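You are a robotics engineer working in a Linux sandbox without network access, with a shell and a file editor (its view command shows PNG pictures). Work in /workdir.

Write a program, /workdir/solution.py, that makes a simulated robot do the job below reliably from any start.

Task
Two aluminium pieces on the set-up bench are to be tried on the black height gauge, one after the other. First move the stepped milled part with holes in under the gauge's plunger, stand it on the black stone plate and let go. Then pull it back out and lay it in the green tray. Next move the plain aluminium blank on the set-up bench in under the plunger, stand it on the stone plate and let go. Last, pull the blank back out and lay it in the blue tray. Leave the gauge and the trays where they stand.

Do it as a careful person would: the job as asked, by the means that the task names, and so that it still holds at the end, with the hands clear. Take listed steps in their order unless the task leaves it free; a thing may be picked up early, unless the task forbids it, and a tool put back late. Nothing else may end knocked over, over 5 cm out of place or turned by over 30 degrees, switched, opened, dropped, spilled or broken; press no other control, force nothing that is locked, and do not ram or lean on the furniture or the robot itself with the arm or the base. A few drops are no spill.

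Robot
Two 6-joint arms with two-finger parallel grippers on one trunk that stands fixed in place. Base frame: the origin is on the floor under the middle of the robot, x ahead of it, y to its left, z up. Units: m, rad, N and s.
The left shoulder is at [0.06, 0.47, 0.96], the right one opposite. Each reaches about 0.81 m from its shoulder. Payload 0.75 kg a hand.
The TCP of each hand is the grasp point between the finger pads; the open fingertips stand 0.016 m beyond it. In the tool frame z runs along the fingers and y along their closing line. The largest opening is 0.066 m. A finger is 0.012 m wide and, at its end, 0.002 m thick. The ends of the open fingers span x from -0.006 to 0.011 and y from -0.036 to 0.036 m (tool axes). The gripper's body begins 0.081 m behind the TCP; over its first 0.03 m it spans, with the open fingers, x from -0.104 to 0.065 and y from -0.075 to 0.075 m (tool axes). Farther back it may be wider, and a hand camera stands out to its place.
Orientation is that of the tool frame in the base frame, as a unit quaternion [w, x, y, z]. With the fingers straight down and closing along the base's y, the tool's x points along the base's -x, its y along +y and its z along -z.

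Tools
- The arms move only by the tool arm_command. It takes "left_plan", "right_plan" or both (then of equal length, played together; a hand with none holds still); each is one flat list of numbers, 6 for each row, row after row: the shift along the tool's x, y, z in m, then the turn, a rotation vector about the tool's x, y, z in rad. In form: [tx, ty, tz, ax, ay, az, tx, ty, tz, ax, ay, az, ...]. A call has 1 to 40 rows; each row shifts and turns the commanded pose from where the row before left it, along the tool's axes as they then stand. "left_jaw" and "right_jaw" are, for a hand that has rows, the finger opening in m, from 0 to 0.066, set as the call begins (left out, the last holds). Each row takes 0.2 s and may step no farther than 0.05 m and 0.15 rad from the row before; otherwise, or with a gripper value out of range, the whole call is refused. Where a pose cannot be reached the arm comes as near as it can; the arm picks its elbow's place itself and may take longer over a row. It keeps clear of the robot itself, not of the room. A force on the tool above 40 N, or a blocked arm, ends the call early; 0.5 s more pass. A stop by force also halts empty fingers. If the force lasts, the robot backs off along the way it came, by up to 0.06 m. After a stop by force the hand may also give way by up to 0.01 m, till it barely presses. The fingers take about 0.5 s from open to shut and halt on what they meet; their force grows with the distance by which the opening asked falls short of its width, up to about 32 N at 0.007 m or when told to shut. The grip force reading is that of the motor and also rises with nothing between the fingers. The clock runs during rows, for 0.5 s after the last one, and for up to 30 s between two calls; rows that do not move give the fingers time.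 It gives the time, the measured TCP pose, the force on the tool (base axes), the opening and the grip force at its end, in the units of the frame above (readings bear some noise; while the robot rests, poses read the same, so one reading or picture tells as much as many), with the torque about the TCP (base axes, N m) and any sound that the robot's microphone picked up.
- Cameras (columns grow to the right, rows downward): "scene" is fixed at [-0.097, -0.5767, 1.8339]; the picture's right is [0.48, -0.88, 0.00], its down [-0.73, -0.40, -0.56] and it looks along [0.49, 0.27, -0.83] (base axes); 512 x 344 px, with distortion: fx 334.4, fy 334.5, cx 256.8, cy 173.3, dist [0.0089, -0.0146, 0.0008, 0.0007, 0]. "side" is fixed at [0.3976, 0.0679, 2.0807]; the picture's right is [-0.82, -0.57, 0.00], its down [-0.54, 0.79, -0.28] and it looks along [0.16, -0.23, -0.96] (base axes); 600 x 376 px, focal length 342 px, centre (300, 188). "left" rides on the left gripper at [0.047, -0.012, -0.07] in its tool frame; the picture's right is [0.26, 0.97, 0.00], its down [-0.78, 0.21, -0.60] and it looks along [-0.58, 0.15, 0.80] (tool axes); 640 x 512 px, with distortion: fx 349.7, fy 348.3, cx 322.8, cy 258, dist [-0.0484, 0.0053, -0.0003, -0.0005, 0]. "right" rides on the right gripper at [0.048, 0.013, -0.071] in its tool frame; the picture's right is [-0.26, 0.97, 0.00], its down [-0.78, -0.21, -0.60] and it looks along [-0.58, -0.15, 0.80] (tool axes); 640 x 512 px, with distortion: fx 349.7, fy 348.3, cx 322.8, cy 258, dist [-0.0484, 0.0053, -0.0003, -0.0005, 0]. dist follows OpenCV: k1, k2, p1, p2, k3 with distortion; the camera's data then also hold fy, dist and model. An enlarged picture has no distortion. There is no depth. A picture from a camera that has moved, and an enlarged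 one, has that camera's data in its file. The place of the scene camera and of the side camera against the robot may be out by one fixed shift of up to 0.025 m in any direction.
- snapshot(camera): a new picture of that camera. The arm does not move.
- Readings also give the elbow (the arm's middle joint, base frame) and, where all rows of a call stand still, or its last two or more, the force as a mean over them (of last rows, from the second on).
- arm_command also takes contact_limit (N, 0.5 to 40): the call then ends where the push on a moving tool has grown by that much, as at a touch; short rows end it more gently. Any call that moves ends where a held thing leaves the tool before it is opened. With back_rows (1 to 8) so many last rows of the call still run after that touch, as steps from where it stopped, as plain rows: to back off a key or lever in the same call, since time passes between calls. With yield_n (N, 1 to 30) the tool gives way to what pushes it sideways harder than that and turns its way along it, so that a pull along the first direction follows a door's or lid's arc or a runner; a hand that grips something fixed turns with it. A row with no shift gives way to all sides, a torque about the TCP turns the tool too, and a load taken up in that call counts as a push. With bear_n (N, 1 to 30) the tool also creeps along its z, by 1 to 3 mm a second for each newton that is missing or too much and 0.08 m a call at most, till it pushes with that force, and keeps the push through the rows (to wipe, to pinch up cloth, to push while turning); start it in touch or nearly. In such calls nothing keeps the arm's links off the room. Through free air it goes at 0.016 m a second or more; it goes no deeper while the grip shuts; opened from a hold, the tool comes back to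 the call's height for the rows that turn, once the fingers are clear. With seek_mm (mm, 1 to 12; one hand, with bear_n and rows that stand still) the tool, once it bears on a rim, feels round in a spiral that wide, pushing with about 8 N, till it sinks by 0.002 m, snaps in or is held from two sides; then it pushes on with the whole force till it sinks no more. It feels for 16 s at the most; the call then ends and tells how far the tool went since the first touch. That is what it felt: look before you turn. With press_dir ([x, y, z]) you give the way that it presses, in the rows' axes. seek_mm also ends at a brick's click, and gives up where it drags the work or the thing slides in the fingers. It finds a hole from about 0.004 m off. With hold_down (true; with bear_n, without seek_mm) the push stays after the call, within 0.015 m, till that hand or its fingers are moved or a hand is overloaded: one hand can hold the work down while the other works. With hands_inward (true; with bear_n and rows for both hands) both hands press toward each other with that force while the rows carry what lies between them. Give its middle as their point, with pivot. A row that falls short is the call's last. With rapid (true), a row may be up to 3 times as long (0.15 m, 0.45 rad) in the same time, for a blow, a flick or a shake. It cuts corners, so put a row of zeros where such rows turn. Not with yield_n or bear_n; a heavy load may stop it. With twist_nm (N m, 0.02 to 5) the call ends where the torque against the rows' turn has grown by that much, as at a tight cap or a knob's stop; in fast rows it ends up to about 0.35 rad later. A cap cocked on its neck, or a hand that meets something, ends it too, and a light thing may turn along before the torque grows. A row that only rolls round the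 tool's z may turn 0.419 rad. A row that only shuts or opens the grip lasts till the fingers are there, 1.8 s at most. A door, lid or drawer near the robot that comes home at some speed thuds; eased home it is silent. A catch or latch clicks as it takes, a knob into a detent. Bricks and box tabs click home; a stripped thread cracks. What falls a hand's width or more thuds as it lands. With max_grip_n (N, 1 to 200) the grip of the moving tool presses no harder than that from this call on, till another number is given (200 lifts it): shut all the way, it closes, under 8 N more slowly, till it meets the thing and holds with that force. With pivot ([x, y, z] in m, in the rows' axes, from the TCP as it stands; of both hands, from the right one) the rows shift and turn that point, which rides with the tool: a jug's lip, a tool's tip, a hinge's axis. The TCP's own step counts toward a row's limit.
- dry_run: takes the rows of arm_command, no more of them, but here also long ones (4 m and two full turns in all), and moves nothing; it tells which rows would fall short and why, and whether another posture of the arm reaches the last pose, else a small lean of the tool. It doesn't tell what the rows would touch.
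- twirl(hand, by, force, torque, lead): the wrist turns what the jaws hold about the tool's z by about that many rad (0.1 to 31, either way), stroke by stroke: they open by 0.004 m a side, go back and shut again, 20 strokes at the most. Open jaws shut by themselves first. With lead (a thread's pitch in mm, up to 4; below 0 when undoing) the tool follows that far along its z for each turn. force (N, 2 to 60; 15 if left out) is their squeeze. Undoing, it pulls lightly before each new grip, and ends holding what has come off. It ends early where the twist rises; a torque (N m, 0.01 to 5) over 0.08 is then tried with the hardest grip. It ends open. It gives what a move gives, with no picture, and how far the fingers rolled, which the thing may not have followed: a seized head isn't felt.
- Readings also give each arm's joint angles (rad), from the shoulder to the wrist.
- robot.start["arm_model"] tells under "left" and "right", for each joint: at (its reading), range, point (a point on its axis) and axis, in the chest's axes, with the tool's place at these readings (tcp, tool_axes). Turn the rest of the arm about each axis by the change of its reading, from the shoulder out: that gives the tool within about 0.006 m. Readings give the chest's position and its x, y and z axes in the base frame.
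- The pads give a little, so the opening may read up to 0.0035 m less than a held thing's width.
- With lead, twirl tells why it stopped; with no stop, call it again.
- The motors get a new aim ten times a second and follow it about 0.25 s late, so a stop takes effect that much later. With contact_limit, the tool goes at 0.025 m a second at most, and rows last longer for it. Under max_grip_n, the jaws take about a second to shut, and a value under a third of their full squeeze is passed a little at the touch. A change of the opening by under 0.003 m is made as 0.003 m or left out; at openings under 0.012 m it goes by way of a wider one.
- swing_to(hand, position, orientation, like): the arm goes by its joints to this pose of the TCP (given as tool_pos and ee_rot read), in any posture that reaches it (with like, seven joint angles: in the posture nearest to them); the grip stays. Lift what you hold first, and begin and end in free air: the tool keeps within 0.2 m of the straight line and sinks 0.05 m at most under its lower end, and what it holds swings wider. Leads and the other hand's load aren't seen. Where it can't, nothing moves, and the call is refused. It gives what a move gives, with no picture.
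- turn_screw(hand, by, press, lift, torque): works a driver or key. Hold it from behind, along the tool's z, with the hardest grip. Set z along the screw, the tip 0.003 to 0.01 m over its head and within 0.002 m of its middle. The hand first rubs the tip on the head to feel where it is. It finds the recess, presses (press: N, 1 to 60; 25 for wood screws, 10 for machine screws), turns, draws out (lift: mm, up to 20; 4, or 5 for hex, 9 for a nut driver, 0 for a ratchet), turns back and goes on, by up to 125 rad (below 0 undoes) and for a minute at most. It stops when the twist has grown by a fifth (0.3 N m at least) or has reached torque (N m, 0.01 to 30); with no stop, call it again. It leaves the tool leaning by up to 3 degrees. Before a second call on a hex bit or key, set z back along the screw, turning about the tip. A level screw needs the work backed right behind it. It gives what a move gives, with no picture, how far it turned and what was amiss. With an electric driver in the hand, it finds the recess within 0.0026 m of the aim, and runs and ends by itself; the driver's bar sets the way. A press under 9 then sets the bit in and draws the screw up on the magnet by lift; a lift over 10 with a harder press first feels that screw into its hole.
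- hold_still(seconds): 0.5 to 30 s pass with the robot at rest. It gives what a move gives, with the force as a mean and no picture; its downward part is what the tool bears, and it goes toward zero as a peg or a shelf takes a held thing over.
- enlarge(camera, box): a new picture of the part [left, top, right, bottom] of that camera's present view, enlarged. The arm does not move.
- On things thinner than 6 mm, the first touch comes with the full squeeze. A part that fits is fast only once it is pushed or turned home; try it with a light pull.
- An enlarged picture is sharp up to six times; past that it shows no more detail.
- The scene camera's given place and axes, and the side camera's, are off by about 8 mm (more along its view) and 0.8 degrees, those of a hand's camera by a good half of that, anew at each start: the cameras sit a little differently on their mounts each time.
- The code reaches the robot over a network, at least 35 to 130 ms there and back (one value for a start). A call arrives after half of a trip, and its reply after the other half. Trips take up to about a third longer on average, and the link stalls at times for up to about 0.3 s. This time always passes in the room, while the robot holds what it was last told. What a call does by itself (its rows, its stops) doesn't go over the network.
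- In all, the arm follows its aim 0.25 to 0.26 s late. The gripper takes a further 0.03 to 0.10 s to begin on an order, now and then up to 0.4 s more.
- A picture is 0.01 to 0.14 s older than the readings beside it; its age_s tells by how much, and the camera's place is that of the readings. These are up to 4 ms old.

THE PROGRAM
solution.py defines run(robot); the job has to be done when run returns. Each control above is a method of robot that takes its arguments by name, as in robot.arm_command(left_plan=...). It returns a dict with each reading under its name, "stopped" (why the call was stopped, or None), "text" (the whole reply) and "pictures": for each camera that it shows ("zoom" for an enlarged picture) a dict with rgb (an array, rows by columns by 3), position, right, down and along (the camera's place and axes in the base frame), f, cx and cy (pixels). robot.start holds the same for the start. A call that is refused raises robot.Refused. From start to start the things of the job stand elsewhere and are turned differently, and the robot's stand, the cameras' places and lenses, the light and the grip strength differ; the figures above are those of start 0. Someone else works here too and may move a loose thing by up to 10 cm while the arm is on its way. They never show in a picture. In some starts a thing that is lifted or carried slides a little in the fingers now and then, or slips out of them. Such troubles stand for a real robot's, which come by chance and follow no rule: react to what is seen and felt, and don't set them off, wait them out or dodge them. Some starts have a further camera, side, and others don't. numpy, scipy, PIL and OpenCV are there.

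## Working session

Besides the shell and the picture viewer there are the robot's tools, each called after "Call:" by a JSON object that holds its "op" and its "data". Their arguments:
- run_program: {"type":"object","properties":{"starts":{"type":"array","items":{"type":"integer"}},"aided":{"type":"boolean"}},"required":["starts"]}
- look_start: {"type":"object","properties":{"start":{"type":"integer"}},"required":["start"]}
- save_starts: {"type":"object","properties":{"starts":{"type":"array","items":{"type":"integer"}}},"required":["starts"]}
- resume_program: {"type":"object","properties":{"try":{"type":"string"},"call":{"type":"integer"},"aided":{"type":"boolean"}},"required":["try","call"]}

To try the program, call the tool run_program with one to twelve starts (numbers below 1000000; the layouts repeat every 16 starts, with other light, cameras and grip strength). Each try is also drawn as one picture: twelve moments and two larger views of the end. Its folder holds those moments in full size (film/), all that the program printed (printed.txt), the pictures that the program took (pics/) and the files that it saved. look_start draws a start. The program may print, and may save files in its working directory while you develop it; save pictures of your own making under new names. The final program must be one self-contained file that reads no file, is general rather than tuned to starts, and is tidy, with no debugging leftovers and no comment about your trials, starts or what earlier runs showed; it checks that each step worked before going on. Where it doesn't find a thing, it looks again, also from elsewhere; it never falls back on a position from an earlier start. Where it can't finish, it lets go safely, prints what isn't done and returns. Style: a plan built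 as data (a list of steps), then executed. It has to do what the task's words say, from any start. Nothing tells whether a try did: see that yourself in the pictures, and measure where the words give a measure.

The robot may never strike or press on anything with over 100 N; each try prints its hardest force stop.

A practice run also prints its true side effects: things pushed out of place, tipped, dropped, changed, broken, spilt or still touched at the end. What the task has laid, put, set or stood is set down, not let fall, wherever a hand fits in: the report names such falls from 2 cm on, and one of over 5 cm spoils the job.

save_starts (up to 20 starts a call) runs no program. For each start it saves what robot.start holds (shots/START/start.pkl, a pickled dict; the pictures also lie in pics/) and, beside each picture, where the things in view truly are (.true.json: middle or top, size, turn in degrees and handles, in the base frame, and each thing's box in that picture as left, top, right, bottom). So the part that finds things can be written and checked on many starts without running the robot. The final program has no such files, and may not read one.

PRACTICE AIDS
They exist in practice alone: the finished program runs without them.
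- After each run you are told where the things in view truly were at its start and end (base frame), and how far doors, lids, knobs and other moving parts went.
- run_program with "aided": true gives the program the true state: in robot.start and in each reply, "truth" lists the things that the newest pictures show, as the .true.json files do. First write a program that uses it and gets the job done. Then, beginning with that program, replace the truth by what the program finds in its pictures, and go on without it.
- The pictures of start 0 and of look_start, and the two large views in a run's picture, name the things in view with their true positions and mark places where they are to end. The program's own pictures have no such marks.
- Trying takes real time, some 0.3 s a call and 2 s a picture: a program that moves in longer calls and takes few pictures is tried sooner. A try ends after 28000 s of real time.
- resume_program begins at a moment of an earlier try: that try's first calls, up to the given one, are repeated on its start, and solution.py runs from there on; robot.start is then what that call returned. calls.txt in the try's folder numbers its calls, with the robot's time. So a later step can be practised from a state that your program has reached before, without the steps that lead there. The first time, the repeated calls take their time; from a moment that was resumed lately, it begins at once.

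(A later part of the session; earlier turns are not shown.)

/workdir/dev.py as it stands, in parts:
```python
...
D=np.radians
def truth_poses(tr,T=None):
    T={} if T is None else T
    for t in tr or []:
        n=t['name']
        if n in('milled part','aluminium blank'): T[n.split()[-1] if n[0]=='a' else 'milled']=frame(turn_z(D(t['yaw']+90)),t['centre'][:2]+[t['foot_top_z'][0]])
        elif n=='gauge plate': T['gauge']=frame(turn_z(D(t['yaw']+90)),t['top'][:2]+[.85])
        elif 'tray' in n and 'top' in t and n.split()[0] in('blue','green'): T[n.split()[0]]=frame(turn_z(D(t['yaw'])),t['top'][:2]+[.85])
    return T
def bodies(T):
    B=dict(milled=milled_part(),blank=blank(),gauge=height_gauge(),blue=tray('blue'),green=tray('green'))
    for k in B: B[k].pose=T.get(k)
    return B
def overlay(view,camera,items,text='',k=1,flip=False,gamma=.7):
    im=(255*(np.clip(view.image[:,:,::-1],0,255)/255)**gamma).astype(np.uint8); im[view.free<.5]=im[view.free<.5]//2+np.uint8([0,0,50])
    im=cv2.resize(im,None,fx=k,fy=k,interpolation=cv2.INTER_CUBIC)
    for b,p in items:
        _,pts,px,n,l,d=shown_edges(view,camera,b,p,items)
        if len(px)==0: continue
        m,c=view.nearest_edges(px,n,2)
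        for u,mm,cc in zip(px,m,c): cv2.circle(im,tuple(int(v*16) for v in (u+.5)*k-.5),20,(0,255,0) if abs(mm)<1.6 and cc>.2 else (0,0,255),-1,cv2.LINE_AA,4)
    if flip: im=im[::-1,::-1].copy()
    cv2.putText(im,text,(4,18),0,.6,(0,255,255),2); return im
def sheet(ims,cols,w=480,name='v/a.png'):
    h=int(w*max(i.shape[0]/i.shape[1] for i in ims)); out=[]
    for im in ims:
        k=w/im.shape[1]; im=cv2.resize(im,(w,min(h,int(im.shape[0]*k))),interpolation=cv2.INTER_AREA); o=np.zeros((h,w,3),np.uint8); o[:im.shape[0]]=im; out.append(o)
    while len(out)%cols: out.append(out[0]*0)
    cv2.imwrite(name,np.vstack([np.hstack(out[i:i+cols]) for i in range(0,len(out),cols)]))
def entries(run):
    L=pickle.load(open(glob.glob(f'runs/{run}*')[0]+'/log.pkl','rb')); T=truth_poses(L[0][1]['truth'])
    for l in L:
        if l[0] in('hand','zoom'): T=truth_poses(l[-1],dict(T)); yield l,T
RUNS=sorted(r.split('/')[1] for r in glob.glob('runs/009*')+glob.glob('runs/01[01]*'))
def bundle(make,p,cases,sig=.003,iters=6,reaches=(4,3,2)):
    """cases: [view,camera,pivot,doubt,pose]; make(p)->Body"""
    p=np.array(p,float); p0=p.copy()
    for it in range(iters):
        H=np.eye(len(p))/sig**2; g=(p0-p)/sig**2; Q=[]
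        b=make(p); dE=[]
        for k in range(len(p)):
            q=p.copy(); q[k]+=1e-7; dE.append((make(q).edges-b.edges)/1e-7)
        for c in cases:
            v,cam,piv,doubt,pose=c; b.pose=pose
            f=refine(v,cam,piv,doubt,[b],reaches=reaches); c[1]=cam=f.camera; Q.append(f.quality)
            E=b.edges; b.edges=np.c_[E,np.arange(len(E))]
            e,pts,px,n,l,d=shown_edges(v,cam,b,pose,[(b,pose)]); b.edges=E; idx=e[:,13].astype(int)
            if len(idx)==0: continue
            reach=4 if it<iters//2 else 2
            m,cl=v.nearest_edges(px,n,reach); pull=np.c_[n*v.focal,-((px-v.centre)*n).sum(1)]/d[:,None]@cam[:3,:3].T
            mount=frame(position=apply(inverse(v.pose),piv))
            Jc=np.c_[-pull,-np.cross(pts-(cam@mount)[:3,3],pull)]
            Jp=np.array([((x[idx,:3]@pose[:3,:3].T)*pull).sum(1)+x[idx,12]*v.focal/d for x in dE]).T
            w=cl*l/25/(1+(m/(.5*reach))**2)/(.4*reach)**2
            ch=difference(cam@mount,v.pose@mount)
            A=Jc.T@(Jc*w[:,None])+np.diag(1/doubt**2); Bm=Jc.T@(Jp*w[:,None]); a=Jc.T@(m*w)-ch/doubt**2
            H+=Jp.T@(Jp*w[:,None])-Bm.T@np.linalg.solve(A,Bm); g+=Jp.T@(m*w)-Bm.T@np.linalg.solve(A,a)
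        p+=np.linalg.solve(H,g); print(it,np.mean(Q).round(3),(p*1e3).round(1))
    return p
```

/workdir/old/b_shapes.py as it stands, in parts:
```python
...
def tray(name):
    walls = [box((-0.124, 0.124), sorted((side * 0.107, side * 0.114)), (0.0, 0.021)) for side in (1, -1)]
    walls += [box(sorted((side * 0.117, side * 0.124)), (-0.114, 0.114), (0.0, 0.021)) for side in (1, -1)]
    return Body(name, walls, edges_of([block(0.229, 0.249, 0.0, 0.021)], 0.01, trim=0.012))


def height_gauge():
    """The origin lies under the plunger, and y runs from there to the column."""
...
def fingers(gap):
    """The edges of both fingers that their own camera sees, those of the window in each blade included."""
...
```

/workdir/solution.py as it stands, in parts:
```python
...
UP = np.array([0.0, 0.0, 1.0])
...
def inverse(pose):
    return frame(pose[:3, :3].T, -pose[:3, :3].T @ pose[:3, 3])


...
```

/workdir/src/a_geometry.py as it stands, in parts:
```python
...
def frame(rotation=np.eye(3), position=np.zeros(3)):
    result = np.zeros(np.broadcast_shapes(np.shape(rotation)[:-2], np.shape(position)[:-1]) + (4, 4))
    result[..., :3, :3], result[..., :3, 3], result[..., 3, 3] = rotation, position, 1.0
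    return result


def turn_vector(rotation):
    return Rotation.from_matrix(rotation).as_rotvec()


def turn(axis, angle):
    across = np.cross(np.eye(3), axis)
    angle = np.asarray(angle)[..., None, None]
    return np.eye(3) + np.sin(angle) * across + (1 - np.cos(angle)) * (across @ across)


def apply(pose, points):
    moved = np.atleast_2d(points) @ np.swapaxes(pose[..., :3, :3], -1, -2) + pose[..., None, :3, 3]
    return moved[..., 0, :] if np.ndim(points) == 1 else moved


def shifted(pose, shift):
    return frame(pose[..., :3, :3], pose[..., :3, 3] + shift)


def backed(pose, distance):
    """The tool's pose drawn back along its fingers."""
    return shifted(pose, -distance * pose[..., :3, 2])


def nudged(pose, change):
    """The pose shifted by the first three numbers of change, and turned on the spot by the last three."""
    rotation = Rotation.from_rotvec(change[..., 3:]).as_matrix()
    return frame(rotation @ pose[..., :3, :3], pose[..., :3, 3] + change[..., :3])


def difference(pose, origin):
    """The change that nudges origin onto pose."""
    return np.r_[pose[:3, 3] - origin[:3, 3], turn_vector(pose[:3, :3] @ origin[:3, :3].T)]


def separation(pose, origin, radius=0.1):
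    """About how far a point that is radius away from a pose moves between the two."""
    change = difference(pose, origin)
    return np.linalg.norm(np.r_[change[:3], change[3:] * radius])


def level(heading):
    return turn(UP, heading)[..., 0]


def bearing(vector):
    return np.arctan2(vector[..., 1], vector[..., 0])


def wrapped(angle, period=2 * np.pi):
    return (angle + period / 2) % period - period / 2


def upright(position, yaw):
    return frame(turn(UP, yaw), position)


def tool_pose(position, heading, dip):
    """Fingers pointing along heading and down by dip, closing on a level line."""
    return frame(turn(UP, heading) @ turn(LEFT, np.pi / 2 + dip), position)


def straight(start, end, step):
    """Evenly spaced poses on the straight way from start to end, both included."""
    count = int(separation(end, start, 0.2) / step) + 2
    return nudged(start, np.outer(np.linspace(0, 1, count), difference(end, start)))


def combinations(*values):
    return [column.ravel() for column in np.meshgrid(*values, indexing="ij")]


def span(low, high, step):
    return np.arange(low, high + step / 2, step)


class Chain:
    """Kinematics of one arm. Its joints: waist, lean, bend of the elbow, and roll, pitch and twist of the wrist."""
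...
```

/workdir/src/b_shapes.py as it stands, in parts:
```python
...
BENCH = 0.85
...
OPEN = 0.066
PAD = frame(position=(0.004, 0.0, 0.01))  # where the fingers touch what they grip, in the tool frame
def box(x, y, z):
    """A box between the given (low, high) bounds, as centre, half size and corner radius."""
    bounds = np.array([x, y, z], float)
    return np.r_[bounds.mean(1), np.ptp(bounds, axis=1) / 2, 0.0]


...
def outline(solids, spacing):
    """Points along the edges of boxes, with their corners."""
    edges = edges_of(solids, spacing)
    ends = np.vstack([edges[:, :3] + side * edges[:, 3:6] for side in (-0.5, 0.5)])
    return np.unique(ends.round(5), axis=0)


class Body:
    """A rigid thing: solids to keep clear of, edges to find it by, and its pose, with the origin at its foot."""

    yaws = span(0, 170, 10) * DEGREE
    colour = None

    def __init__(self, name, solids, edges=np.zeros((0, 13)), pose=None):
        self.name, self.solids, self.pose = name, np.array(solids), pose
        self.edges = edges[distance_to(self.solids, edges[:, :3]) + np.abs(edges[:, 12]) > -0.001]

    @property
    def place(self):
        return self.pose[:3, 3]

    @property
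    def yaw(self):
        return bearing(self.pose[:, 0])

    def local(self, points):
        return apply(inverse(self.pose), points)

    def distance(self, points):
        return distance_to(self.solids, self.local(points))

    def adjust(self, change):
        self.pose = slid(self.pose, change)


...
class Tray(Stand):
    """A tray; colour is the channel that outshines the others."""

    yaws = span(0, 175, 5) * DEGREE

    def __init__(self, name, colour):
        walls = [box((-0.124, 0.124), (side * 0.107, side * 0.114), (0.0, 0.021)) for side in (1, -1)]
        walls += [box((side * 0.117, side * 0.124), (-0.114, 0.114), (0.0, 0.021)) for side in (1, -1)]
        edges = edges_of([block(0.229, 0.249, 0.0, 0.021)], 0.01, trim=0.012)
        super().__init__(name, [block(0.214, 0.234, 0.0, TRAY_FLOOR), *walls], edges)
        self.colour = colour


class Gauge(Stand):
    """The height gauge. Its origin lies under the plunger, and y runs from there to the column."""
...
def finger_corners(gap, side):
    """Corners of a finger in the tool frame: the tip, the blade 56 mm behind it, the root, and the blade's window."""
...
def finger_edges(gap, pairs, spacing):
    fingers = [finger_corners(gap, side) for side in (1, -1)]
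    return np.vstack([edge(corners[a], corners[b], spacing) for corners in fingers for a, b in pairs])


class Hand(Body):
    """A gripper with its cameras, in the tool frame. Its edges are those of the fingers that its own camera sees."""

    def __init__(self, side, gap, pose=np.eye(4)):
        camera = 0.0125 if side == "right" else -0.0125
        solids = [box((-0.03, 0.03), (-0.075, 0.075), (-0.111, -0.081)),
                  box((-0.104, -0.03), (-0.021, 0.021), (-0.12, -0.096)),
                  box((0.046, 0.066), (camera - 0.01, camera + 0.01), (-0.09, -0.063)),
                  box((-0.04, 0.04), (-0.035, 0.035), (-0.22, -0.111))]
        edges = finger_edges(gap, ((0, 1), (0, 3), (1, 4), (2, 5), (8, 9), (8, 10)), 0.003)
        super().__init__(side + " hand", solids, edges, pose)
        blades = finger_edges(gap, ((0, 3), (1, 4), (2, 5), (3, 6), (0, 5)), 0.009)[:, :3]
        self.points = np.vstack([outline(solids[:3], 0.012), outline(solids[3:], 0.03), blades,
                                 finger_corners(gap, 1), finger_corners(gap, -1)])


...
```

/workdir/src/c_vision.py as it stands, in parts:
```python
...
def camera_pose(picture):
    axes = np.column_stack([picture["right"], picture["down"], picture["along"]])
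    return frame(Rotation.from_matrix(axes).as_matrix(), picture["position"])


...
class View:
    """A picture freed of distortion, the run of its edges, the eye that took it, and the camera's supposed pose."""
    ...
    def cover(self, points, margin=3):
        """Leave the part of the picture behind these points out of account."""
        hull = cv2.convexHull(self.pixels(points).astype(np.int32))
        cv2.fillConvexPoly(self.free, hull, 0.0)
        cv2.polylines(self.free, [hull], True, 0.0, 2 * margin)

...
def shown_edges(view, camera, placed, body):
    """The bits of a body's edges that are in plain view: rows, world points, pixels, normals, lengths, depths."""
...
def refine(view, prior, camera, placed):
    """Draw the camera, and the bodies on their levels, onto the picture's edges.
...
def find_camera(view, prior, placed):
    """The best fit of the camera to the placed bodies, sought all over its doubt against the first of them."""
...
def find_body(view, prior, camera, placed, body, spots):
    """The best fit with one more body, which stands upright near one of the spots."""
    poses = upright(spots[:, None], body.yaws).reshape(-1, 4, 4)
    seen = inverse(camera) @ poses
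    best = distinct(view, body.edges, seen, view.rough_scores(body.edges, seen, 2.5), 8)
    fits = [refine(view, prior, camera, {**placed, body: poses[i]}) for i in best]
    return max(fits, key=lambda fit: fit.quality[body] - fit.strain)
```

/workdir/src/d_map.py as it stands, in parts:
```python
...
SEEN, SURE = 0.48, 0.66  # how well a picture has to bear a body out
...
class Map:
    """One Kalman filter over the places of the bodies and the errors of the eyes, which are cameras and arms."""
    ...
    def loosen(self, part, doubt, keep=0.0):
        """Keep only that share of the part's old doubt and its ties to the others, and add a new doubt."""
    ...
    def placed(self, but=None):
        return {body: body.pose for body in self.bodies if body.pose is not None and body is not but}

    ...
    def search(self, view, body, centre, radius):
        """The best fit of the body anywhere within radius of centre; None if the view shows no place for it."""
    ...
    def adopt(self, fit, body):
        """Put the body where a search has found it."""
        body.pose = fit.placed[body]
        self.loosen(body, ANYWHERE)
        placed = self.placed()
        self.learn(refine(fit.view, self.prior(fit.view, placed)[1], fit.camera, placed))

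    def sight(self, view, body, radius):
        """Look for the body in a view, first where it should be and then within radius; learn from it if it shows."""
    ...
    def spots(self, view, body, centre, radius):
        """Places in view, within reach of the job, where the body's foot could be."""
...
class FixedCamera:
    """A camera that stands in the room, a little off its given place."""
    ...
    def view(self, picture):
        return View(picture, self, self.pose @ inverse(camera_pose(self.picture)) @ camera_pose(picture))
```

```bash
cd /workdir && python3 - <<'E'
s=open('src/d_map.py').read()
s=s.replace('''        return View(picture, self, self.pose @ inverse(camera_pose(self.picture)) @ camera_pose(picture))
''','''        return View(picture, self, self.pose)
''')
open('src/d_map.py','w').write(s)
s=open('src/b_shapes.py').read()
s=s.replace("yaws = span(0, 170, 10) * DEGREE","yaws = span(-90, 80, 10) * DEGREE").replace("yaws = span(0, 175, 5) * DEGREE","yaws = span(-90, 85, 5) * DEGREE")
open('src/b_shapes.py','w').write(s)
s=open('src/c_vision.py').read()
s=s.replace("    poses = upright(spots[:, None], body.yaws).reshape(-1, 4, 4)\n","    poses = upright(spots[:, None], body.yaws + (0.0 if body.pose is None else body.yaw)).reshape(-1, 4, 4)\n")
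open('src/c_vision.py','w').write(s)
E
cat > src/e_arm.py <<'E'


# --------------------------------------------------------------------------
# Moving an arm
# --------------------------------------------------------------------------

class Setback(Exception):
    """Something did not go as planned; the step may be tried again."""


def friction(joints):
    """How far each joint's aim has to lead it to make it go backward (first row) and forward (second row)."""
    lifting = 0.03 + 0.03 * np.sin(joints[1])
    return np.array([[-0.003, -lifting, -0.014, -0.004, -0.006, -0.003], [0.003, -0.002, 0.004, 0.005, 0.004, 0.003]])


class Arm:
    """An arm with its hand and camera. Joints are as they read; poses are where the tool truly is."""

    LOW = np.array([-1.5, -0.6, 0.25, -2.5, 0.22, -2.8])
    HIGH = np.array([1.5, 1.5, 2.45, 2.5, 2.1, 2.8])
    LEVERS = np.array([0.7, 0.6, 0.45, 0.2, 0.2, 0.2])
    OFFSET_DOUBT = np.array([1.6, 1.0, 1.5, 4.0, 2.0, 3.0]) * DEGREE
    LOCAL_DOUBT = np.array([0.0025] * 3 + [0.009] * 3)

    def __init__(self, robot, side, chart):
        self.robot, self.side, self.map = robot, side, chart
        self.chain = Chain(robot.start["arm_model"][side], np.array(robot.start["chest position"]))
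        self.read(robot.start)
        self.aim = self.last_look = self.chain.pose(self.joints)
        self.bias = np.zeros((2, 6))  # what the joints need beyond friction()
        self.errors = np.zeros(12)  # offsets of the joints, then a nudge of the tool that holds only nearby
        self.mount = self.given_mount = inverse(self.aim) @ camera_pose(robot.start["pictures"][side])
        self.mount_quality = 0.0
        self.held = None
        self.points = Hand(side, OPEN).points
        chart.loosen(self, np.r_[self.OFFSET_DOUBT, self.LOCAL_DOUBT])

    def read(self, reply):
        rotation = Rotation.from_quat(np.roll(reply[self.side + "_ee_rot"], -1)).as_matrix()
        self.joints = self.chain.joints(frame(rotation, reply[self.side + "_tool_pos"]))
        self.gap = reply[self.side + "_finger_gap"]

    def pose_at(self, joints, errors=None):
        errors = self.errors if errors is None else errors
        return nudged(self.chain.pose(joints + errors[:6]), errors[6:])

    @property
    def pose(self):
        return self.pose_at(self.joints)

    def joints_for(self, poses, least_bend=0.27):
        """Joints for the poses; out of reach, those that come nearest."""
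        return self.chain.joints(nudged(poses, -self.errors[6:]), least_bend + self.errors[2]) - self.errors[:6]

    def effort(self, poses, least_bend=0.1):
        """A cost that grows as the elbow or the wrist straightens, and is infinite beyond the joints' limits."""
        joints = self.joints_for(poses, least_bend)
        cost = (np.maximum(0.75 - joints[..., 2], 0) / 0.35) ** 2 + (np.maximum(0.5 - joints[..., 4], 0) / 0.25) ** 2
        return np.where(((joints > self.LOW) & (joints < self.HIGH)).all(-1), cost, np.inf)

    def slopes(self):
        camera = self.pose @ self.mount
        return np.column_stack([difference(self.pose_at(self.joints, self.errors + step) @ self.mount, camera)
                                for step in np.eye(12) * 1e-5]) / 1e-5

    def adjust(self, change):
        self.errors = self.errors + change

    def view(self):
        """A picture from the hand. The fingers in it show how the camera sits on the hand, and are then covered."""
        picture = self.robot.snapshot(camera=self.side)["pictures"][self.side]
        reading = camera_pose(picture) @ inverse(self.given_mount)
        keep = np.exp(-separation(reading, self.last_look) / 0.2)
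        self.joints, self.last_look = self.chain.joints(reading), reading
        self.errors[6:] *= keep
        self.map.loosen(self, np.r_[[0.0005] * 6, self.LOCAL_DOUBT * np.sqrt(1 - keep ** 2)], np.repeat([1.0, keep], 6))
        if self.mount_quality < 0.85:
            prior = np.diag(np.repeat([0.003, 0.006, 1e-6], 3) ** 2)
            fit = find_camera(View(picture, self, self.given_mount), prior, {Hand(self.side, self.gap): np.eye(4)})
            if fit.overall > self.mount_quality:
                self.mount, self.mount_quality = fit.camera, fit.overall
        view = View(picture, self, self.pose @ self.mount, 0.625)
        for side in (1, -1):
            view.cover(apply(self.pose, finger_corners(self.gap, side)))
        return view

    def send(self, aims, **options):
        """Command the arm through the poses, in rows that are short enough."""
        rows = []
        for aim in aims:
            for pose in straight(self.aim, aim, 0.028)[1:]:
                step, self.aim = inverse(self.aim) @ pose, pose
                rows.append(np.r_[step[:3, 3], turn_vector(step[:3, :3])])
        for first in range(0, len(rows), 40):
            plan = np.ravel(rows[first:first + 40]).tolist()
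            reply = self.robot.arm_command(**{self.side + "_plan": plan}, **options)
            self.read(reply)
            trouble = reply["stopped"] or next((key for key in reply if "reach" in key), None)
            if trouble:
                self.anchor()
                raise Setback(f"the {self.side} arm was held up: {trouble}")

    def anchor(self):
        """Set the robot's aim to where the arm stands, so that it is known."""
        self.aim = self.chain.pose(self.joints)
        orientation = np.roll(Rotation.from_matrix(self.aim[:3, :3]).as_quat(), 1).tolist()
        try:
            self.read(self.robot.swing_to(hand=self.side, position=self.aim[:3, 3].tolist(), orientation=orientation))
        except self.robot.Refused:
            pass

    def follow(self, route, pace, learn=True):
        """Go through the joints of the route, easing in and out, and lead each joint by as much as it will trail."""
        route = np.vstack([self.joints, route])
        lengths = np.r_[0.0, np.cumsum(np.linalg.norm(np.diff(route, axis=0) * self.LEVERS, axis=1))]
        shares = (1 - np.cos(np.linspace(0, np.pi, int(1.6 * lengths[-1] / pace) + 3))) / 2
        goals = np.column_stack([np.interp(shares * lengths[-1], lengths, column) for column in route.T])
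        at, run, aims = self.joints, np.zeros(6), []
        leads = self.chain.joints(self.aim) - at
        for goal in goals[1:]:
            step = np.where(np.abs(goal - at) > 0.001, goal - at, 0.0)
            run = np.where(step * run < 0, step, run + step)
            leads = np.where(run == 0, leads, np.where(run > 0, *(friction(goal) + self.bias)[::-1]))
            aims += [at + leads] * (not aims)
            at = at + step
            aims.append(at + leads)
        self.send(self.chain.pose(np.array(aims + aims[-1:])))
        if learn:
            self.bias += np.array([run < 0, run > 0]) * np.clip(at - self.joints, -0.02, 0.02)

    def settle(self, pose, tolerance=0.0015):
        """Close in on a pose that the arm has come near."""
        goal = self.joints_for(pose)
        for _ in range(4):
            if separation(self.pose, self.pose_at(goal), 0.05) < tolerance:
                break
            self.follow(goal, 0.01)

    def line(self, pose, pace=0.015, learn=True):
        self.follow(self.joints_for(straight(self.pose, pose, 0.01)[1:]), pace, learn)

    def reach(self, pose, tolerance=0.0015):
        self.line(pose)
        self.settle(pose, tolerance)

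    def jaw(self, opening, force=200.0):
        self.send([self.aim] * 4, **{self.side + "_jaw": opening}, max_grip_n=force)
E
cat > src/f_plan.py <<'E'


# --------------------------------------------------------------------------
# Choosing grips and ways
# --------------------------------------------------------------------------

STAND_OFF = 0.075  # how far back along its fingers a hand begins an approach
Motion = namedtuple("Motion", "cost arm hold end goal")  # hold is the tool's pose in the piece's frame


def clearance(points, poses, obstacles):
    """For each pose, how far the points that it carries stay from the obstacles and from the bench."""
    moved = apply(poses, points)
    return np.min([moved[..., 2] - BENCH] + [body.distance(moved) for body in obstacles], axis=0).min(-1)


def cramp(room, wanted=0.014):
    """A cost that grows as room gets scarce."""
    return np.where(room < 0.003, np.inf, (np.maximum(wanted - room, 0) / 0.005) ** 2)


def cheapest(costs, surcharge):
    """The least total of a cost and its surcharge, and its index; surcharges are worked out only as needed."""
    order = np.argsort(costs)[:min(np.isfinite(costs).sum(), 6000)]
    best = np.inf, 0
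    for first in range(0, len(order), 200):
        batch = order[first:first + 200]
        if costs[batch[0]] >= best[0]:
            break
        totals = costs[batch] + surcharge(batch)
        best = min(best, (totals.min(), batch[totals.argmin()]))
    return best


def pad_pose(point, heading, dip):
    """The tool's pose that has the fingers touch at the point."""
    return tool_pose(point, heading, dip) @ inverse(PAD)


def approach_effort(arm, poses):
    """The effort of coming to the poses along the fingers, and of leaving them that way."""
    return (arm.effort(poses) + 0.3 * arm.effort(backed(poses, 0.025))
            + 0.2 * arm.effort(backed(poses, STAND_OFF), least_bend=0.3))


def approach_room(arm, poses, obstacles):
    return clearance(arm.points, np.array([poses, backed(poses, 0.035)]), obstacles).min(0)


def holds(piece, lifting):
    """Ways to hold a piece, and their costs. One that is only to be slid may be held nearer its end."""
    quarters = (0, 1, 2, 3) if piece.length < OPEN - 0.009 else (0, 2)
    skews = span(-15, 15, 7.5) if lifting else [0.0]
    dips = (30, 35, 40, 45, 50, 57, 65, 73, 81, 88) if lifting else span(16, 46, 3)
    quarter, skew, dip, back = combinations(quarters, skews, dips, (0.0, 0.005, 0.01, 0.017, 0.027))
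    across = quarter % 2 == 1
    cost = (skew / 9) ** 2 + across + (back / (0.007 if lifting else 0.02)) ** 2 + ((dip - 55) / 50) ** 2
    cost[(back > np.where(across, piece.width, piece.length) / 2 - 0.009) | (across & (skew != 0))] = np.inf
    points = UP * (piece.height - 0.011) - back[:, None] * level(quarter * np.pi / 2)
    return pad_pose(points, quarter * np.pi / 2 + skew * DEGREE, dip * DEGREE), cost


def plan_motion(arm, piece, goals, goal_costs, lifting, obstacles):
    """The best hold for the arm to bring the piece to one of the goals; a lifted piece may land a little tilted."""
    grips, costs = holds(piece, lifting)
    costs = costs + approach_effort(arm, piece.pose @ grips)
    grips, costs = grips[np.isfinite(costs)], costs[np.isfinite(costs)]
    costs = costs + cramp(approach_room(arm, piece.pose @ grips, obstacles))
    best = np.argsort(costs)[:min(np.isfinite(costs).sum(), 90)]
    tilts = np.array([0.0, -5.0, 5.0, -10.0, 10.0] if lifting else [0.0])
    landings = grips[best] @ (PAD @ frame(turn(LEFT, tilts * DEGREE)) @ inverse(PAD))[:, None]
    ends = goals[:, None, None] @ landings
    turning = wrapped(bearing(goals[..., 0]) - piece.yaw) ** 2 * (0.2 if lifting else 1.0)
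    totals = (goal_costs + turning)[:, None, None] + (tilts[:, None] / 8) ** 2 + costs[best] + approach_effort(arm, ends)
    ends = ends.reshape(-1, 4, 4)
    cost, index = cheapest(totals.ravel(), lambda batch: cramp(approach_room(arm, ends[batch], obstacles)))
    if np.isinf(cost):
        return None
    goal, _, grip = np.unravel_index(index, totals.shape)
    return Motion(cost, arm, grips[best[grip]], ends[index], goals[goal])


def free_goals(piece, goals, costs, obstacles):
    """Of the goals those where the piece has room to stand, with their costs; both ends first count alike."""
    points = np.maximum(piece.points, (-1.0, -1.0, 0.016))
    costs = costs + cramp(clearance(points, goals, obstacles))
    best = np.argsort(costs)[:min(np.isfinite(costs).sum(), 250)]
    return np.concatenate([goals[best], goals[best] @ upright(np.zeros(3), np.pi)]), np.tile(costs[best], 2)


def carrying_way(arm, points, start, end, obstacles):
    """Poses from above start to above end that keep the points low but clear, bowing toward the robot if need be."""
    lifts = span(0.012, 0.08, 0.004)
    line = straight(start, end, 0.012)
    middle = np.sqrt(np.sin(np.linspace(0, np.pi, len(line))).clip(0))[:, None]
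    ways = []
    for bow in (0.0, 0.015, 0.03, 0.045, 0.06, 0.08, 0.11):
        joints = arm.joints_for(shifted(line[:, None], (-AHEAD * bow * middle)[:, None] + lifts[:, None] * UP))
        poses = arm.pose_at(joints)
        room = np.minimum(clearance(points, poses, obstacles), 0.018)
        enough = room >= room.max(1, keepdims=True) - 0.002
        steps = np.arange(len(line))
        chosen = steps, (enough.argmax(1) - 2 * np.abs(steps[:, None] - steps).clip(1) + 2).max(1)
        cost = cramp(room[chosen]).mean() + arm.effort(poses[chosen]).mean() + 10 * bow
        ways.append((cost, joints[chosen]))
    cost, joints = min(ways, key=lambda way: way[0])
    return joints if np.isfinite(cost) else None


def drawn_back(arm, joints):
    """Joints that have the hand steeper, higher and nearer the shoulder."""
    pose = arm.pose_at(joints)
    position = pose[:3, 3] + UP * 0.06 - 0.08 * level(joints[0])
    return arm.joints_for(tool_pose(position, joints[0], 65 * DEGREE), least_bend=0.5)


def resting(arm):
    return arm.chain.joints(tool_pose(arm.chain.shoulder + (0.3, 0.0, 0.15), 0.0, 75 * DEGREE))


def travelling_way(arm, goal, obstacles):
    """The joints to pass on the way to the goal with an empty hand: as few as leave room enough."""
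    leave, enter = drawn_back(arm, arm.joints), drawn_back(arm, goal)
    routes = [np.array([arm.joints, *stops, goal]) for stops in (
        [], [leave], [enter], [leave, enter], [leave, drawn_back(arm, leave), drawn_back(arm, enter), enter],
        [leave, resting(arm), enter])]
    rooms = [clearance(arm.points, arm.pose_at(np.linspace(route[:-1], route[1:], 25)), obstacles) for route in routes]
    wanted = min(0.028, rooms[0][0, 0] - 0.003, rooms[0][-1, 0] - 0.003)
    best = np.argmax([min(room.min(), wanted) for room in rooms])
    if rooms[best].min() < min(wanted, 0.008):
        raise Setback(f"there is no free way for the {arm.side} hand")
    return routes[best][1:]


def viewpoint(arm, point, distance, obstacles):
    """Joints from which the hand's camera has the point in plain view, about that far ahead of the fingers."""
    swing, dip, extra = combinations((0, -12, 12, -25, 25), span(35, 75, 5), span(0.0, 0.15, 0.025))
    poses = tool_pose(point, bearing(point - arm.chain.shoulder) + swing * DEGREE, dip * DEGREE)
    poses = poses @ frame(position=np.outer(distance + extra, (0.22, 0.0, -1.0)))
    costs = arm.effort(poses) + (swing / 25) ** 2 + ((dip - 60) / 15) ** 2 + extra / 0.04
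    cost, best = cheapest(costs, lambda batch: cramp(clearance(arm.points, poses[batch], obstacles), 0.035))
    return arm.joints_for(poses[best]) if np.isfinite(cost) else None


def plunger_hold(arm, gauge, rise, obstacles):
    """A pose that grips the plunger by its knob or, failing that, by its rod; and how thick it is there."""
    height, heading, dip = combinations((0.292, 0.135, 0.12), span(-60, 60, 4), span(2, 38, 4))
    on_rod = height < 0.2
    poses = pad_pose(gauge.place + np.outer(height, UP), heading * DEGREE, dip * DEGREE)
    poses = backed(poses, np.where(on_rod, -0.006, -0.002)[:, None])
    ends = np.array([poses, shifted(poses, UP * rise)])
    costs = approach_effort(arm, ends).mean(0) + on_rod * (5 + (heading + 40) / 10) + (dip / 40) ** 2
    cost, best = cheapest(costs, lambda batch: cramp(approach_room(arm, ends[:, batch], obstacles).min(0), 0.018))
    return (poses[best], 0.008 if on_rod[best] else 0.024) if np.isfinite(cost) else None
E
cat > p1.py <<'E'
exec(open('dev.py').read())
class R:
    def __init__(s,st): s.start=st
def load(s):
    st=pickle.load(open(f'shots/{s}/start.pkl','rb')); T={}
    for f in sorted(glob.glob(f'shots/{s}/pics/*.true.json')): T=truth_poses(json.load(open(f))['things'],T)
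    return st,T
E
python3 - <<'E'
s=open('/workdir/dev.py').read()
s=s[:s.index('def bundle')]
s=s.replace("def truth_poses","turn_z=lambda a: turn(UP,a)\ndef truth_poses")
s=s.replace("gauge=height_gauge(),blue=tray('blue'),green=tray('green')","gauge=Gauge(),blue=Tray('blue',2),green=Tray('green',1)")
s=s.replace("""    for b,p in items:
        _,pts,px,n,l,d=shown_edges(view,camera,b,p,items)""","""    for b in items:
        _,pts,px,n,l,d=shown_edges(view,camera,items,b)""")
open('/workdir/dev.py','w').write(s)
E
cat > t10.py <<'E'
exec(open('p1.py').read())
S=np.r_[[1e3]*3,[57.3]*3]; ims=[]
for run in RUNS:
    L=pickle.load(open(glob.glob(f'runs/{run}*')[0]+'/log.pkl','rb')); rob=R(L[0][1]); B=bodies({})
    M=Map([B[k] for k in('blue','green','gauge','milled','blank')]); cams={n:FixedCamera(rob,n,M) for n in('scene','side') if n in rob.start['pictures']}
    arms={s:Arm(rob,s,M) for s in('left','right')}; out=[]
    for l,T in entries(run):
        tag=l[2]; t=time.time()
        if l[0]=='zoom':
            if l[1]!='scene': continue
            for k in {'blue':['blue','milled'],'green':['green'],'gauge':['gauge'],'blank':['blank'],'pieces':['blank','milled']}.get(tag,[]):
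                if B[k].pose is not None or k not in T: continue
                v=cams[l[1]].view(l[3]); f=M.search(v,B[k],T[k][:3,3],.12)
                if f is None: out.append(f'{k} None'); continue
                e=difference(f.placed[B[k]],T[k]); out.append(f"{k} {f.quality[B[k]]:.2f} {e[0]*1e3:.0f},{e[1]*1e3:.0f}")
                if f.quality[B[k]]>SEEN: M.adopt(f,B[k])
                else: ims.append(overlay(v,f.camera,f.placed,run[-7:]+k))
        else:
            k=next((k for k in B if k in tag),'gauge' if 'rod far' in tag else None)
            if k is None or B[k].pose is None: continue
            a=arms[l[1]]; a.gap=l[5]; rob.snapshot=lambda camera: {'pictures':{camera:l[3]}}
            v=a.view(); p0=v.pose@inverse(B[k].pose)*0; rel0=inverse(B[k].pose)@a.pose; ok=M.sight(v,B[k],.12); rel=inverse(B[k].pose)@a.pose
            e=difference(B[k].pose,T[k]); v.pose=a.pose@a.mount; f=refine(v,M.prior(v,M.placed())[1],v.pose,M.placed())
            out.append(f"\n   {l[1][0]} {tag:12s} {int(ok)} q{f.quality[B[k]]:.2f} mq{a.mount_quality:.2f} abs {e[0]*1e3:.0f},{e[1]*1e3:.0f},{np.degrees(wrapped(e[5],np.pi)):.1f} jump {np.linalg.norm(difference(rel,rel0)[:3])*1e3:.1f} t{time.time()-t:.1f}")
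            if not ok: ims.append(overlay(v,f.camera,f.placed,run[-7:]+tag,flip=True))
    print(run[-7:],' | '.join(out))
if ims: sheet(ims[:12],4,400)
E
python3 t10.py 2>&1 | head -130
```

```text
_start1 blank 0.69 6,-4 | milled 0.72 -3,-5 | gauge 0.77 0,4 | 
   r blank far    1 q0.91 mq0.00 abs -3,-4,1.1 jump 11.0 t0.3 | 
   r blank near   1 q0.89 mq0.00 abs -2,-5,-0.1 jump 87.9 t0.5 | 
   r milled far   0 q0.05 mq0.00 abs -7,-4,1.0 jump 0.0 t0.9 | 
   r milled near  1 q0.74 mq0.00 abs -7,7,-0.4 jump 16.2 t0.6 | 
   r gauge far    1 q0.77 mq0.00 abs -7,5,0.5 jump 6.7 t0.3 | 
   l gauge far    1 q0.78 mq0.00 abs -5,6,0.4 jump 7.0 t0.6
_start2 blank 0.75 -28,-26 | milled 0.68 -32,-31 | gauge 0.81 -13,-13 | 
   r blank far    1 q0.74 mq0.00 abs -8,-16,0.5 jump 21.9 t0.4 | 
   r blank near   1 q0.84 mq0.00 abs -6,-6,-0.3 jump 76.7 t0.6 | 
   r milled far   0 q0.02 mq0.00 abs -13,-8,-0.4 jump 0.0 t0.8 | 
   r milled near  1 q0.80 mq0.00 abs -5,-4,-1.6 jump 17.7 t0.4 | 
   r gauge far    1 q0.78 mq0.00 abs 4,0,-0.2 jump 9.4 t0.3 | 
   l gauge far    1 q0.82 mq0.00 abs 3,1,-0.0 jump 6.5 t0.6
_start1 blue 0.91 -18,-14 | milled 0.66 -13,-21 | green 0.77 -9,-5 | gauge 0.68 -4,-6 | blank 0.54 -3,-16 | 
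   r gauge far    1 q0.80 mq0.00 abs -2,-11,0.7 jump 4.9 t0.6 | 
   r gauge near   1 q0.77 mq0.00 abs -8,-5,0.2 jump 2.2 t0.3 | 
   r milled far   1 q0.78 mq0.00 abs -8,-8,0.3 jump 3.7 t0.4 | 
   r milled mid   1 q0.68 mq0.00 abs -5,-8,0.3 jump 5.3 t0.4 | 
   r milled near  1 q0.66 mq0.00 abs -5,-8,0.1 jump 1.1 t1.1 | 
   r blank far    1 q0.76 mq0.00 abs -4,-8,0.0 jump 6.6 t0.3 | 
   r blank mid    1 q0.91 mq0.00 abs -5,-7,0.0 jump 4.3 t0.3 | 
   r blank near   1 q0.93 mq0.00 abs -5,-6,0.0 jump 3.6 t0.2 | 
   l green        1 q0.90 mq0.00 abs -8,5,0.6 jump 15.9 t0.4 | 
   l gauge far    1 q0.79 mq0.00 abs -5,2,0.2 jump 11.2 t0.6 | 
   l rod far      1 q0.78 mq0.00 abs -3,0,-0.1 jump 13.7 t0.4
_start7 blue 0.94 -7,5 | milled 0.71 -11,3 | green 0.93 1,12 | gauge 0.82 -5,11 | blank 0.85 -9,3 | 
   r milled far   1 q0.69 mq0.00 abs 7,7,-0.4 jump 18.1 t0.6 | 
   r milled mid   1 q0.65 mq0.00 abs 10,5,-0.3 jump 7.1 t1.1 | 
   r milled near  1 q0.68 mq0.00 abs 8,6,-0.4 jump 1.9 t0.4 | 
   r blank far    1 q0.73 mq0.00 abs 11,2,-0.1 jump 1.6 t0.3 | 
   r blank mid    1 q0.79 mq0.00 abs 11,1,0.2 jump 2.7 t0.3 | 
   r blank near   1 q0.87 mq0.00 abs 10,1,0.2 jump 2.7 t0.3 | 
   l green        1 q0.95 mq0.00 abs 16,10,-0.4 jump 18.6 t0.5 | 
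   l gauge far    1 q0.76 mq0.00 abs 7,12,-0.1 jump 16.8 t1.1
start16 blue 0.93 8,-20 | milled 0.64 5,-20 | green 0.93 3,-12 | gauge 0.82 4,-17 | blank 0.76 10,-26 | 
   r gauge far    1 q0.75 mq0.00 abs -5,2,0.2 jump 26.0 t0.6 | 
   r gauge near   1 q0.77 mq0.00 abs -7,3,-0.0 jump 4.0 t0.3 | 
   r milled far   1 q0.71 mq0.00 abs -6,0,0.3 jump 4.7 t0.3 | 
   r milled mid   0 q0.28 mq0.00 abs -6,0,0.3 jump 0.0 t1.1 | 
   r milled near  1 q0.54 mq0.00 abs -2,-6,-0.8 jump 10.0 t1.2 | 
   r blank far    1 q0.66 mq0.00 abs -5,9,-0.1 jump 13.2 t0.6 | 
   r blank mid    1 q0.91 mq0.00 abs 0,10,-0.2 jump 7.4 t0.3 | 
   r blank near   1 q0.95 mq0.00 abs 2,11,-0.2 jump 3.1 t0.3 | 
   l green        1 q0.96 mq0.00 abs -2,6,0.2 jump 14.2 t0.4
start20 blue 0.88 11,-14 | milled 0.70 10,-19 | green 0.87 10,-6 | gauge 0.80 4,-11 | blank 0.84 5,-19 | 
   r gauge far    1 q0.77 mq0.00 abs 5,-6,0.0 jump 11.2 t0.6 | 
   r gauge near   1 q0.76 mq0.00 abs 4,-6,0.0 jump 1.6 t0.3 | 
   r milled far   1 q0.71 mq0.00 abs 2,-7,0.1 jump 5.2 t0.3 | 
   r milled mid   1 q0.66 mq0.00 abs 2,-7,-0.1 jump 3.2 t1.1 | 
   r milled near  1 q0.65 mq0.00 abs 2,-7,-0.3 jump 0.9 t1.1 | 
   r blank far    1 q0.85 mq0.00 abs 2,1,-0.2 jump 10.2 t0.7 | 
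   r blank mid    1 q0.97 mq0.00 abs -0,1,-0.1 jump 3.2 t0.3 | 
   r blank near   1 q0.89 mq0.00 abs -0,1,-0.1 jump 1.6 t0.3 | 
   l green        1 q0.93 mq0.00 abs 9,-4,-0.6 jump 14.2 t0.4 | 
   l gauge far    1 q0.79 mq0.00 abs 5,-7,-0.2 jump 7.1 t0.4 | 
   l rod far      1 q0.79 mq0.00 abs 6,-8,-0.4 jump 8.7 t0.3
start21 blue 0.87 -7,28 | milled 0.73 -11,26 | green 0.88 2,34 | gauge 0.78 -5,32 | blank 0.74 -10,25 | 
   r gauge far    1 q0.77 mq0.00 abs -6,12,-0.3 jump 27.8 t0.6 | 
   r gauge near   1 q0.75 mq0.00 abs -5,9,-0.1 jump 2.0 t0.3 | 
   r milled far   1 q0.78 mq0.00 abs -5,1,0.2 jump 7.0 t0.4 | 
   r milled mid   1 q0.69 mq0.00 abs -2,3,-0.0 jump 7.0 t1.1 | 
   r milled near  1 q0.70 mq0.00 abs -2,4,-0.1 jump 1.0 t0.4 | 
   r blank far    1 q0.72 mq0.00 abs 0,0,-0.5 jump 3.4 t0.3 | 
   r blank mid    1 q0.90 mq0.00 abs -1,0,-0.6 jump 4.3 t0.3 | 
   r blank near   1 q0.89 mq0.00 abs -1,0,-0.6 jump 1.3 t0.2 | 
   l green        1 q0.95 mq0.00 abs -0,8,0.5 jump 19.6 t0.4 | 
   l gauge far    1 q0.90 mq0.00 abs 4,-0,-0.5 jump 23.3 t0.7 | 
   l rod far      1 q0.81 mq0.00 abs 3,0,-0.5 jump 2.7 t0.3
start22 blue 0.92 27,17 | milled 0.71 25,16 | green 0.72 29,26 | gauge 0.76 31,19 | blank 0.78 26,12 | 
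   r milled far   1 q0.70 mq0.00 abs 0,25,0.4 jump 30.7 t1.3 | 
   r milled mid   0 q0.12 mq0.00 abs 0,25,0.4 jump 0.0 t1.0 | 
   r milled near  1 q0.53 mq0.00 abs 2,25,0.2 jump 8.3 t1.1 | 
   r blank far    1 q0.83 mq0.00 abs 5,16,0.8 jump 7.2 t0.3 | 
   r blank mid    1 q0.98 mq0.00 abs 6,18,0.8 jump 8.3 t0.4 | 
   r blank near   1 q0.98 mq0.00 abs 7,18,0.9 jump 1.6 t0.4 | 
   l green        1 q0.97 mq0.00 abs 5,23,0.3 jump 24.8 t0.4 | 
   l gauge far    1 q0.84 mq0.00 abs 11,12,-0.5 jump 7.4 t0.3
start27 blue 0.94 -5,-1 | milled 0.58 -7,12 | green 0.71 -7,14 | gauge 0.71 -9,11 | blank 0.85 -10,7 | 
   r gauge far    1 q0.72 mq0.00 abs 3,-4,-0.0 jump 24.6 t0.6 | 
   r gauge near   1 q0.75 mq0.00 abs 1,-3,-0.1 jump 0.6 t0.3 | 
   r milled far   1 q0.73 mq0.00 abs 0,-6,-0.5 jump 3.1 t0.3 | 
   r milled mid   1 q0.72 mq0.00 abs 2,-6,-0.6 jump 3.6 t0.4 | 
   r milled near  1 q0.69 mq0.00 abs 1,-5,-0.6 jump 2.2 t0.4 | 
   r blank far    1 q0.69 mq0.00 abs 2,-6,-0.5 jump 0.2 t0.3 | 
   r blank mid    1 q0.95 mq0.00 abs 2,-6,-0.5 jump 2.0 t0.4 | 
   r blank near   1 q0.98 mq0.00 abs 2,-6,-0.5 jump 0.8 t0.4 | 
   l green        1 q0.92 mq0.00 abs 12,-2,-0.6 jump 17.6 t0.4 | 
   l gauge far    1 q0.79 mq0.00 abs 6,-3,-0.5 jump 16.3 t0.5 | 
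   l rod far      1 q0.80 mq0.00 abs 7,-2,-0.6 jump 7.9 t0.2
start29 blue 0.91 27,-20 | milled 0.51 16,-17 | green 0.94 3,-11 | gauge 0.72 12,-17 | blank 0.47 23,-19 | 
   r gauge far    1 q0.81 mq0.00 abs 3,-7,1.0 jump 24.4 t0.5 | 
   r gauge near   1 q0.79 mq0.00 abs -3,-2,0.6 jump 2.6 t0.3 | 
   r milled far   1 q0.70 mq0.00 abs -2,-3,-0.4 jump 2.5 t0.3 | 
   r milled mid   1 q0.70 mq0.00 abs -5,-1,-0.5 jump 3.2 t0.4 | 
   r milled near  1 q0.69 mq0.00 abs -5,-1,-0.5 jump 0.9 t0.4 | blank 0.61 -1,-2 | 
   l green        1 q0.95 mq0.00 abs -4,3,0.0 jump 11.5 t0.4 | 
   l gauge far    1 q0.85 mq0.00 abs -2,-2,0.2 jump 8.1 t0.4 | 
   l rod far      1 q0.81 mq0.00 abs -1,-2,0.0 jump 2.3 t0.2
start30 blue 0.88 -13,3 | milled 0.57 -12,4 | green 0.94 -16,9 | gauge 0.78 -13,5 | blank 0.73 -10,2 | 
   r gauge far    1 q0.77 mq0.00 abs 0,0,0.5 jump 16.3 t0.6 | 
   r gauge near   1 q0.75 mq0.00 abs 1,-2,0.5 jump 0.5 t0.3 | 
   r milled far   1 q0.77 mq0.00 abs -1,-0,-1.1 jump 5.5 t0.3 | 
   r milled mid   1 q0.68 mq0.00 abs -4,2,-1.1 jump 5.9 t0.4 | 
   r milled near  1 q0.74 mq0.00 abs -5,2,-0.9 jump 2.5 t0.4 | 
   r blank far    1 q0.67 mq0.00 abs -2,1,0.4 jump 1.1 t0.3 | 
   r blank mid    1 q0.81 mq0.00 abs -2,0,0.4 jump 0.3 t0.3 | 
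   r blank near   1 q0.92 mq0.00 abs -1,-1,0.6 jump 1.2 t0.3 | 
   l green        1 q0.96 mq0.00 abs -13,6,0.8 jump 8.9 t0.4 | 
   l gauge far    1 q0.88 mq0.00 abs -4,-0,0.4 jump 12.3 t0.4 | 
   l rod far      1 q0.78 mq0.00 abs -2,-1,0.1 jump 3.4 t0.3
```

```bash
cd /workdir && python3 - <<'E'
s=open('src/b_shapes.py').read()
s=s[:s.index('class Hand(Body):')]+'''def hand_solids(side):
    """The finger rail, the bracket above it, the camera below it, and the gripper's body, in the tool frame."""
    camera = 0.0125 if side == "right" else -0.0125
    return [box((-0.03, 0.03), (-0.075, 0.075), (-0.111, -0.081)),
            box((-0.104, -0.03), (-0.021, 0.021), (-0.12, -0.096)),
            box((0.046, 0.066), (camera - 0.01, camera + 0.01), (-0.09, -0.063)),
            box((-0.04, 0.04), (-0.035, 0.035), (-0.22, -0.111))]


def hand_points(side):
    """Points all over an open hand, to measure its room by."""
    solids = hand_solids(side)
    blades = finger_edges(OPEN, ((0, 3), (1, 4), (2, 5), (3, 6), (0, 5)), 0.009)[:, :3]
    corners = [finger_corners(OPEN, side) for side in (1, -1)]
    return np.vstack([outline(solids[:3], 0.012), outline(solids[3:], 0.03), blades, *corners])


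def hand_body(side, gap, pose):
    """A hand as a thing that the other hand has to keep clear of."""
    tips = box((-0.008, 0.013), (-gap / 2 - 0.012, gap / 2 + 0.012), (-0.012, 0.016))
    blades = box((-0.02, 0.021), (-gap / 2 - 0.025, gap / 2 + 0.025), (-0.081, -0.012))
    return Body(side + " hand", [*hand_solids(side), tips, blades], pose=pose)


def seen_fingers(side, gap):
    """The fingers, with the edges that their own camera sees."""
    edges = finger_edges(gap, ((0, 1), (0, 3), (1, 4), (2, 5), (8, 9), (8, 10)), 0.003)
    return Body("fingers", hand_solids(side)[:1], edges)
'''
open('src/b_shapes.py','w').write(s)
s=open('src/e_arm.py').read()
s=s.replace("Hand(side, OPEN).points","hand_points(side)")
s=s.replace("""            fit = find_camera(View(picture, self, self.given_mount), prior, {Hand(self.side, self.gap): np.eye(4)})
""","""            fingers = {seen_fingers(self.side, self.gap): frame()}
            fit = find_camera(View(picture, self, self.given_mount), prior, fingers)
""")
open('src/e_arm.py','w').write(s)
E
python3 t10.py 2>&1 | python3 -c "
import sys,re
for blk in re.split(r'\n(?=\S)',sys.stdin.read()):
    L=blk.split('\n'); print(L[0][:7],' '.join(re.sub(r'\s*(\w) (\w\w)\w* ?(\w?)\w*\s+(\d) q0?(\S+) mq0?(\S+) abs \S+ jump (\d+).*',r'\1\2\3:\7',l)+('!' if ' 0 q' in l else '') for l in L[1:]), sorted(set(re.findall(r'mq(\S+)',blk))))
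"
```

```text
_start1 rblf:7 rbln:88 rmif:0! rmin:6 rgaf:2 lgaf:6 ['0.84', '0.91']
_start2 rblf:22 rbln:77 rmif:0! rmin:15 rgaf:7 lgaf:10 ['0.83', '0.89']
_start1 rgaf:8 rgan:1 rmif:3 rmim:5 rmin:1 rblf:3 rblm:1 rbln:1 lgr:3 lgaf:8 lrof:4 ['0.87', '0.90']
_start7 rmif:15 rmim:5 rmin:1 rblf:1 rblm:0 rbln:2 lgr:20 lgaf:14 ['0.88', '0.91']
start16 rgaf:22 rgan:2 rmif:2 rmim:5 rmin:1 rblf:2 rblm:2 rbln:1 lgr:24 ['0.79', '0.83', '0.86', '0.96']
start20 rgaf:8 rgan:0 rmif:3 rmim:3 rmin:1 rblf:1 rblm:2 rbln:0 lgr:17 lgaf:19 lrof:10 ['0.87', '0.94']
start21 rgaf:26 rgan:2 rmif:5 rmim:4 rmin:0 rblf:1 rblm:1 rbln:0 lgr:21 lgaf:15 lrof:7 ['0.86', '0.89']
start22 rmif:32 rmim:0! rmin:6 rblf:5 rblm:5 rbln:2 lgr:23 lgaf:3 ['0.90', '0.96']
start27 rgaf:23 rgan:1 rmif:3 rmim:2 rmin:2 rblf:0 rblm:2 rbln:0 lgr:18 lgaf:16 lrof:8 ['0.90']
start29 rgaf:23 rgan:2 rmif:2 rmim:3 rmin:0 lgr:9 lgaf:5 lrof:2 ['0.79', '0.85', '0.93']
start30 rgaf:13 rgan:0 rmif:5 rmim:3 rmin:1 rblf:3 rblm:0 rbln:0 lgr:7 lgaf:11 lrof:4  ['0.90', '0.95']
```

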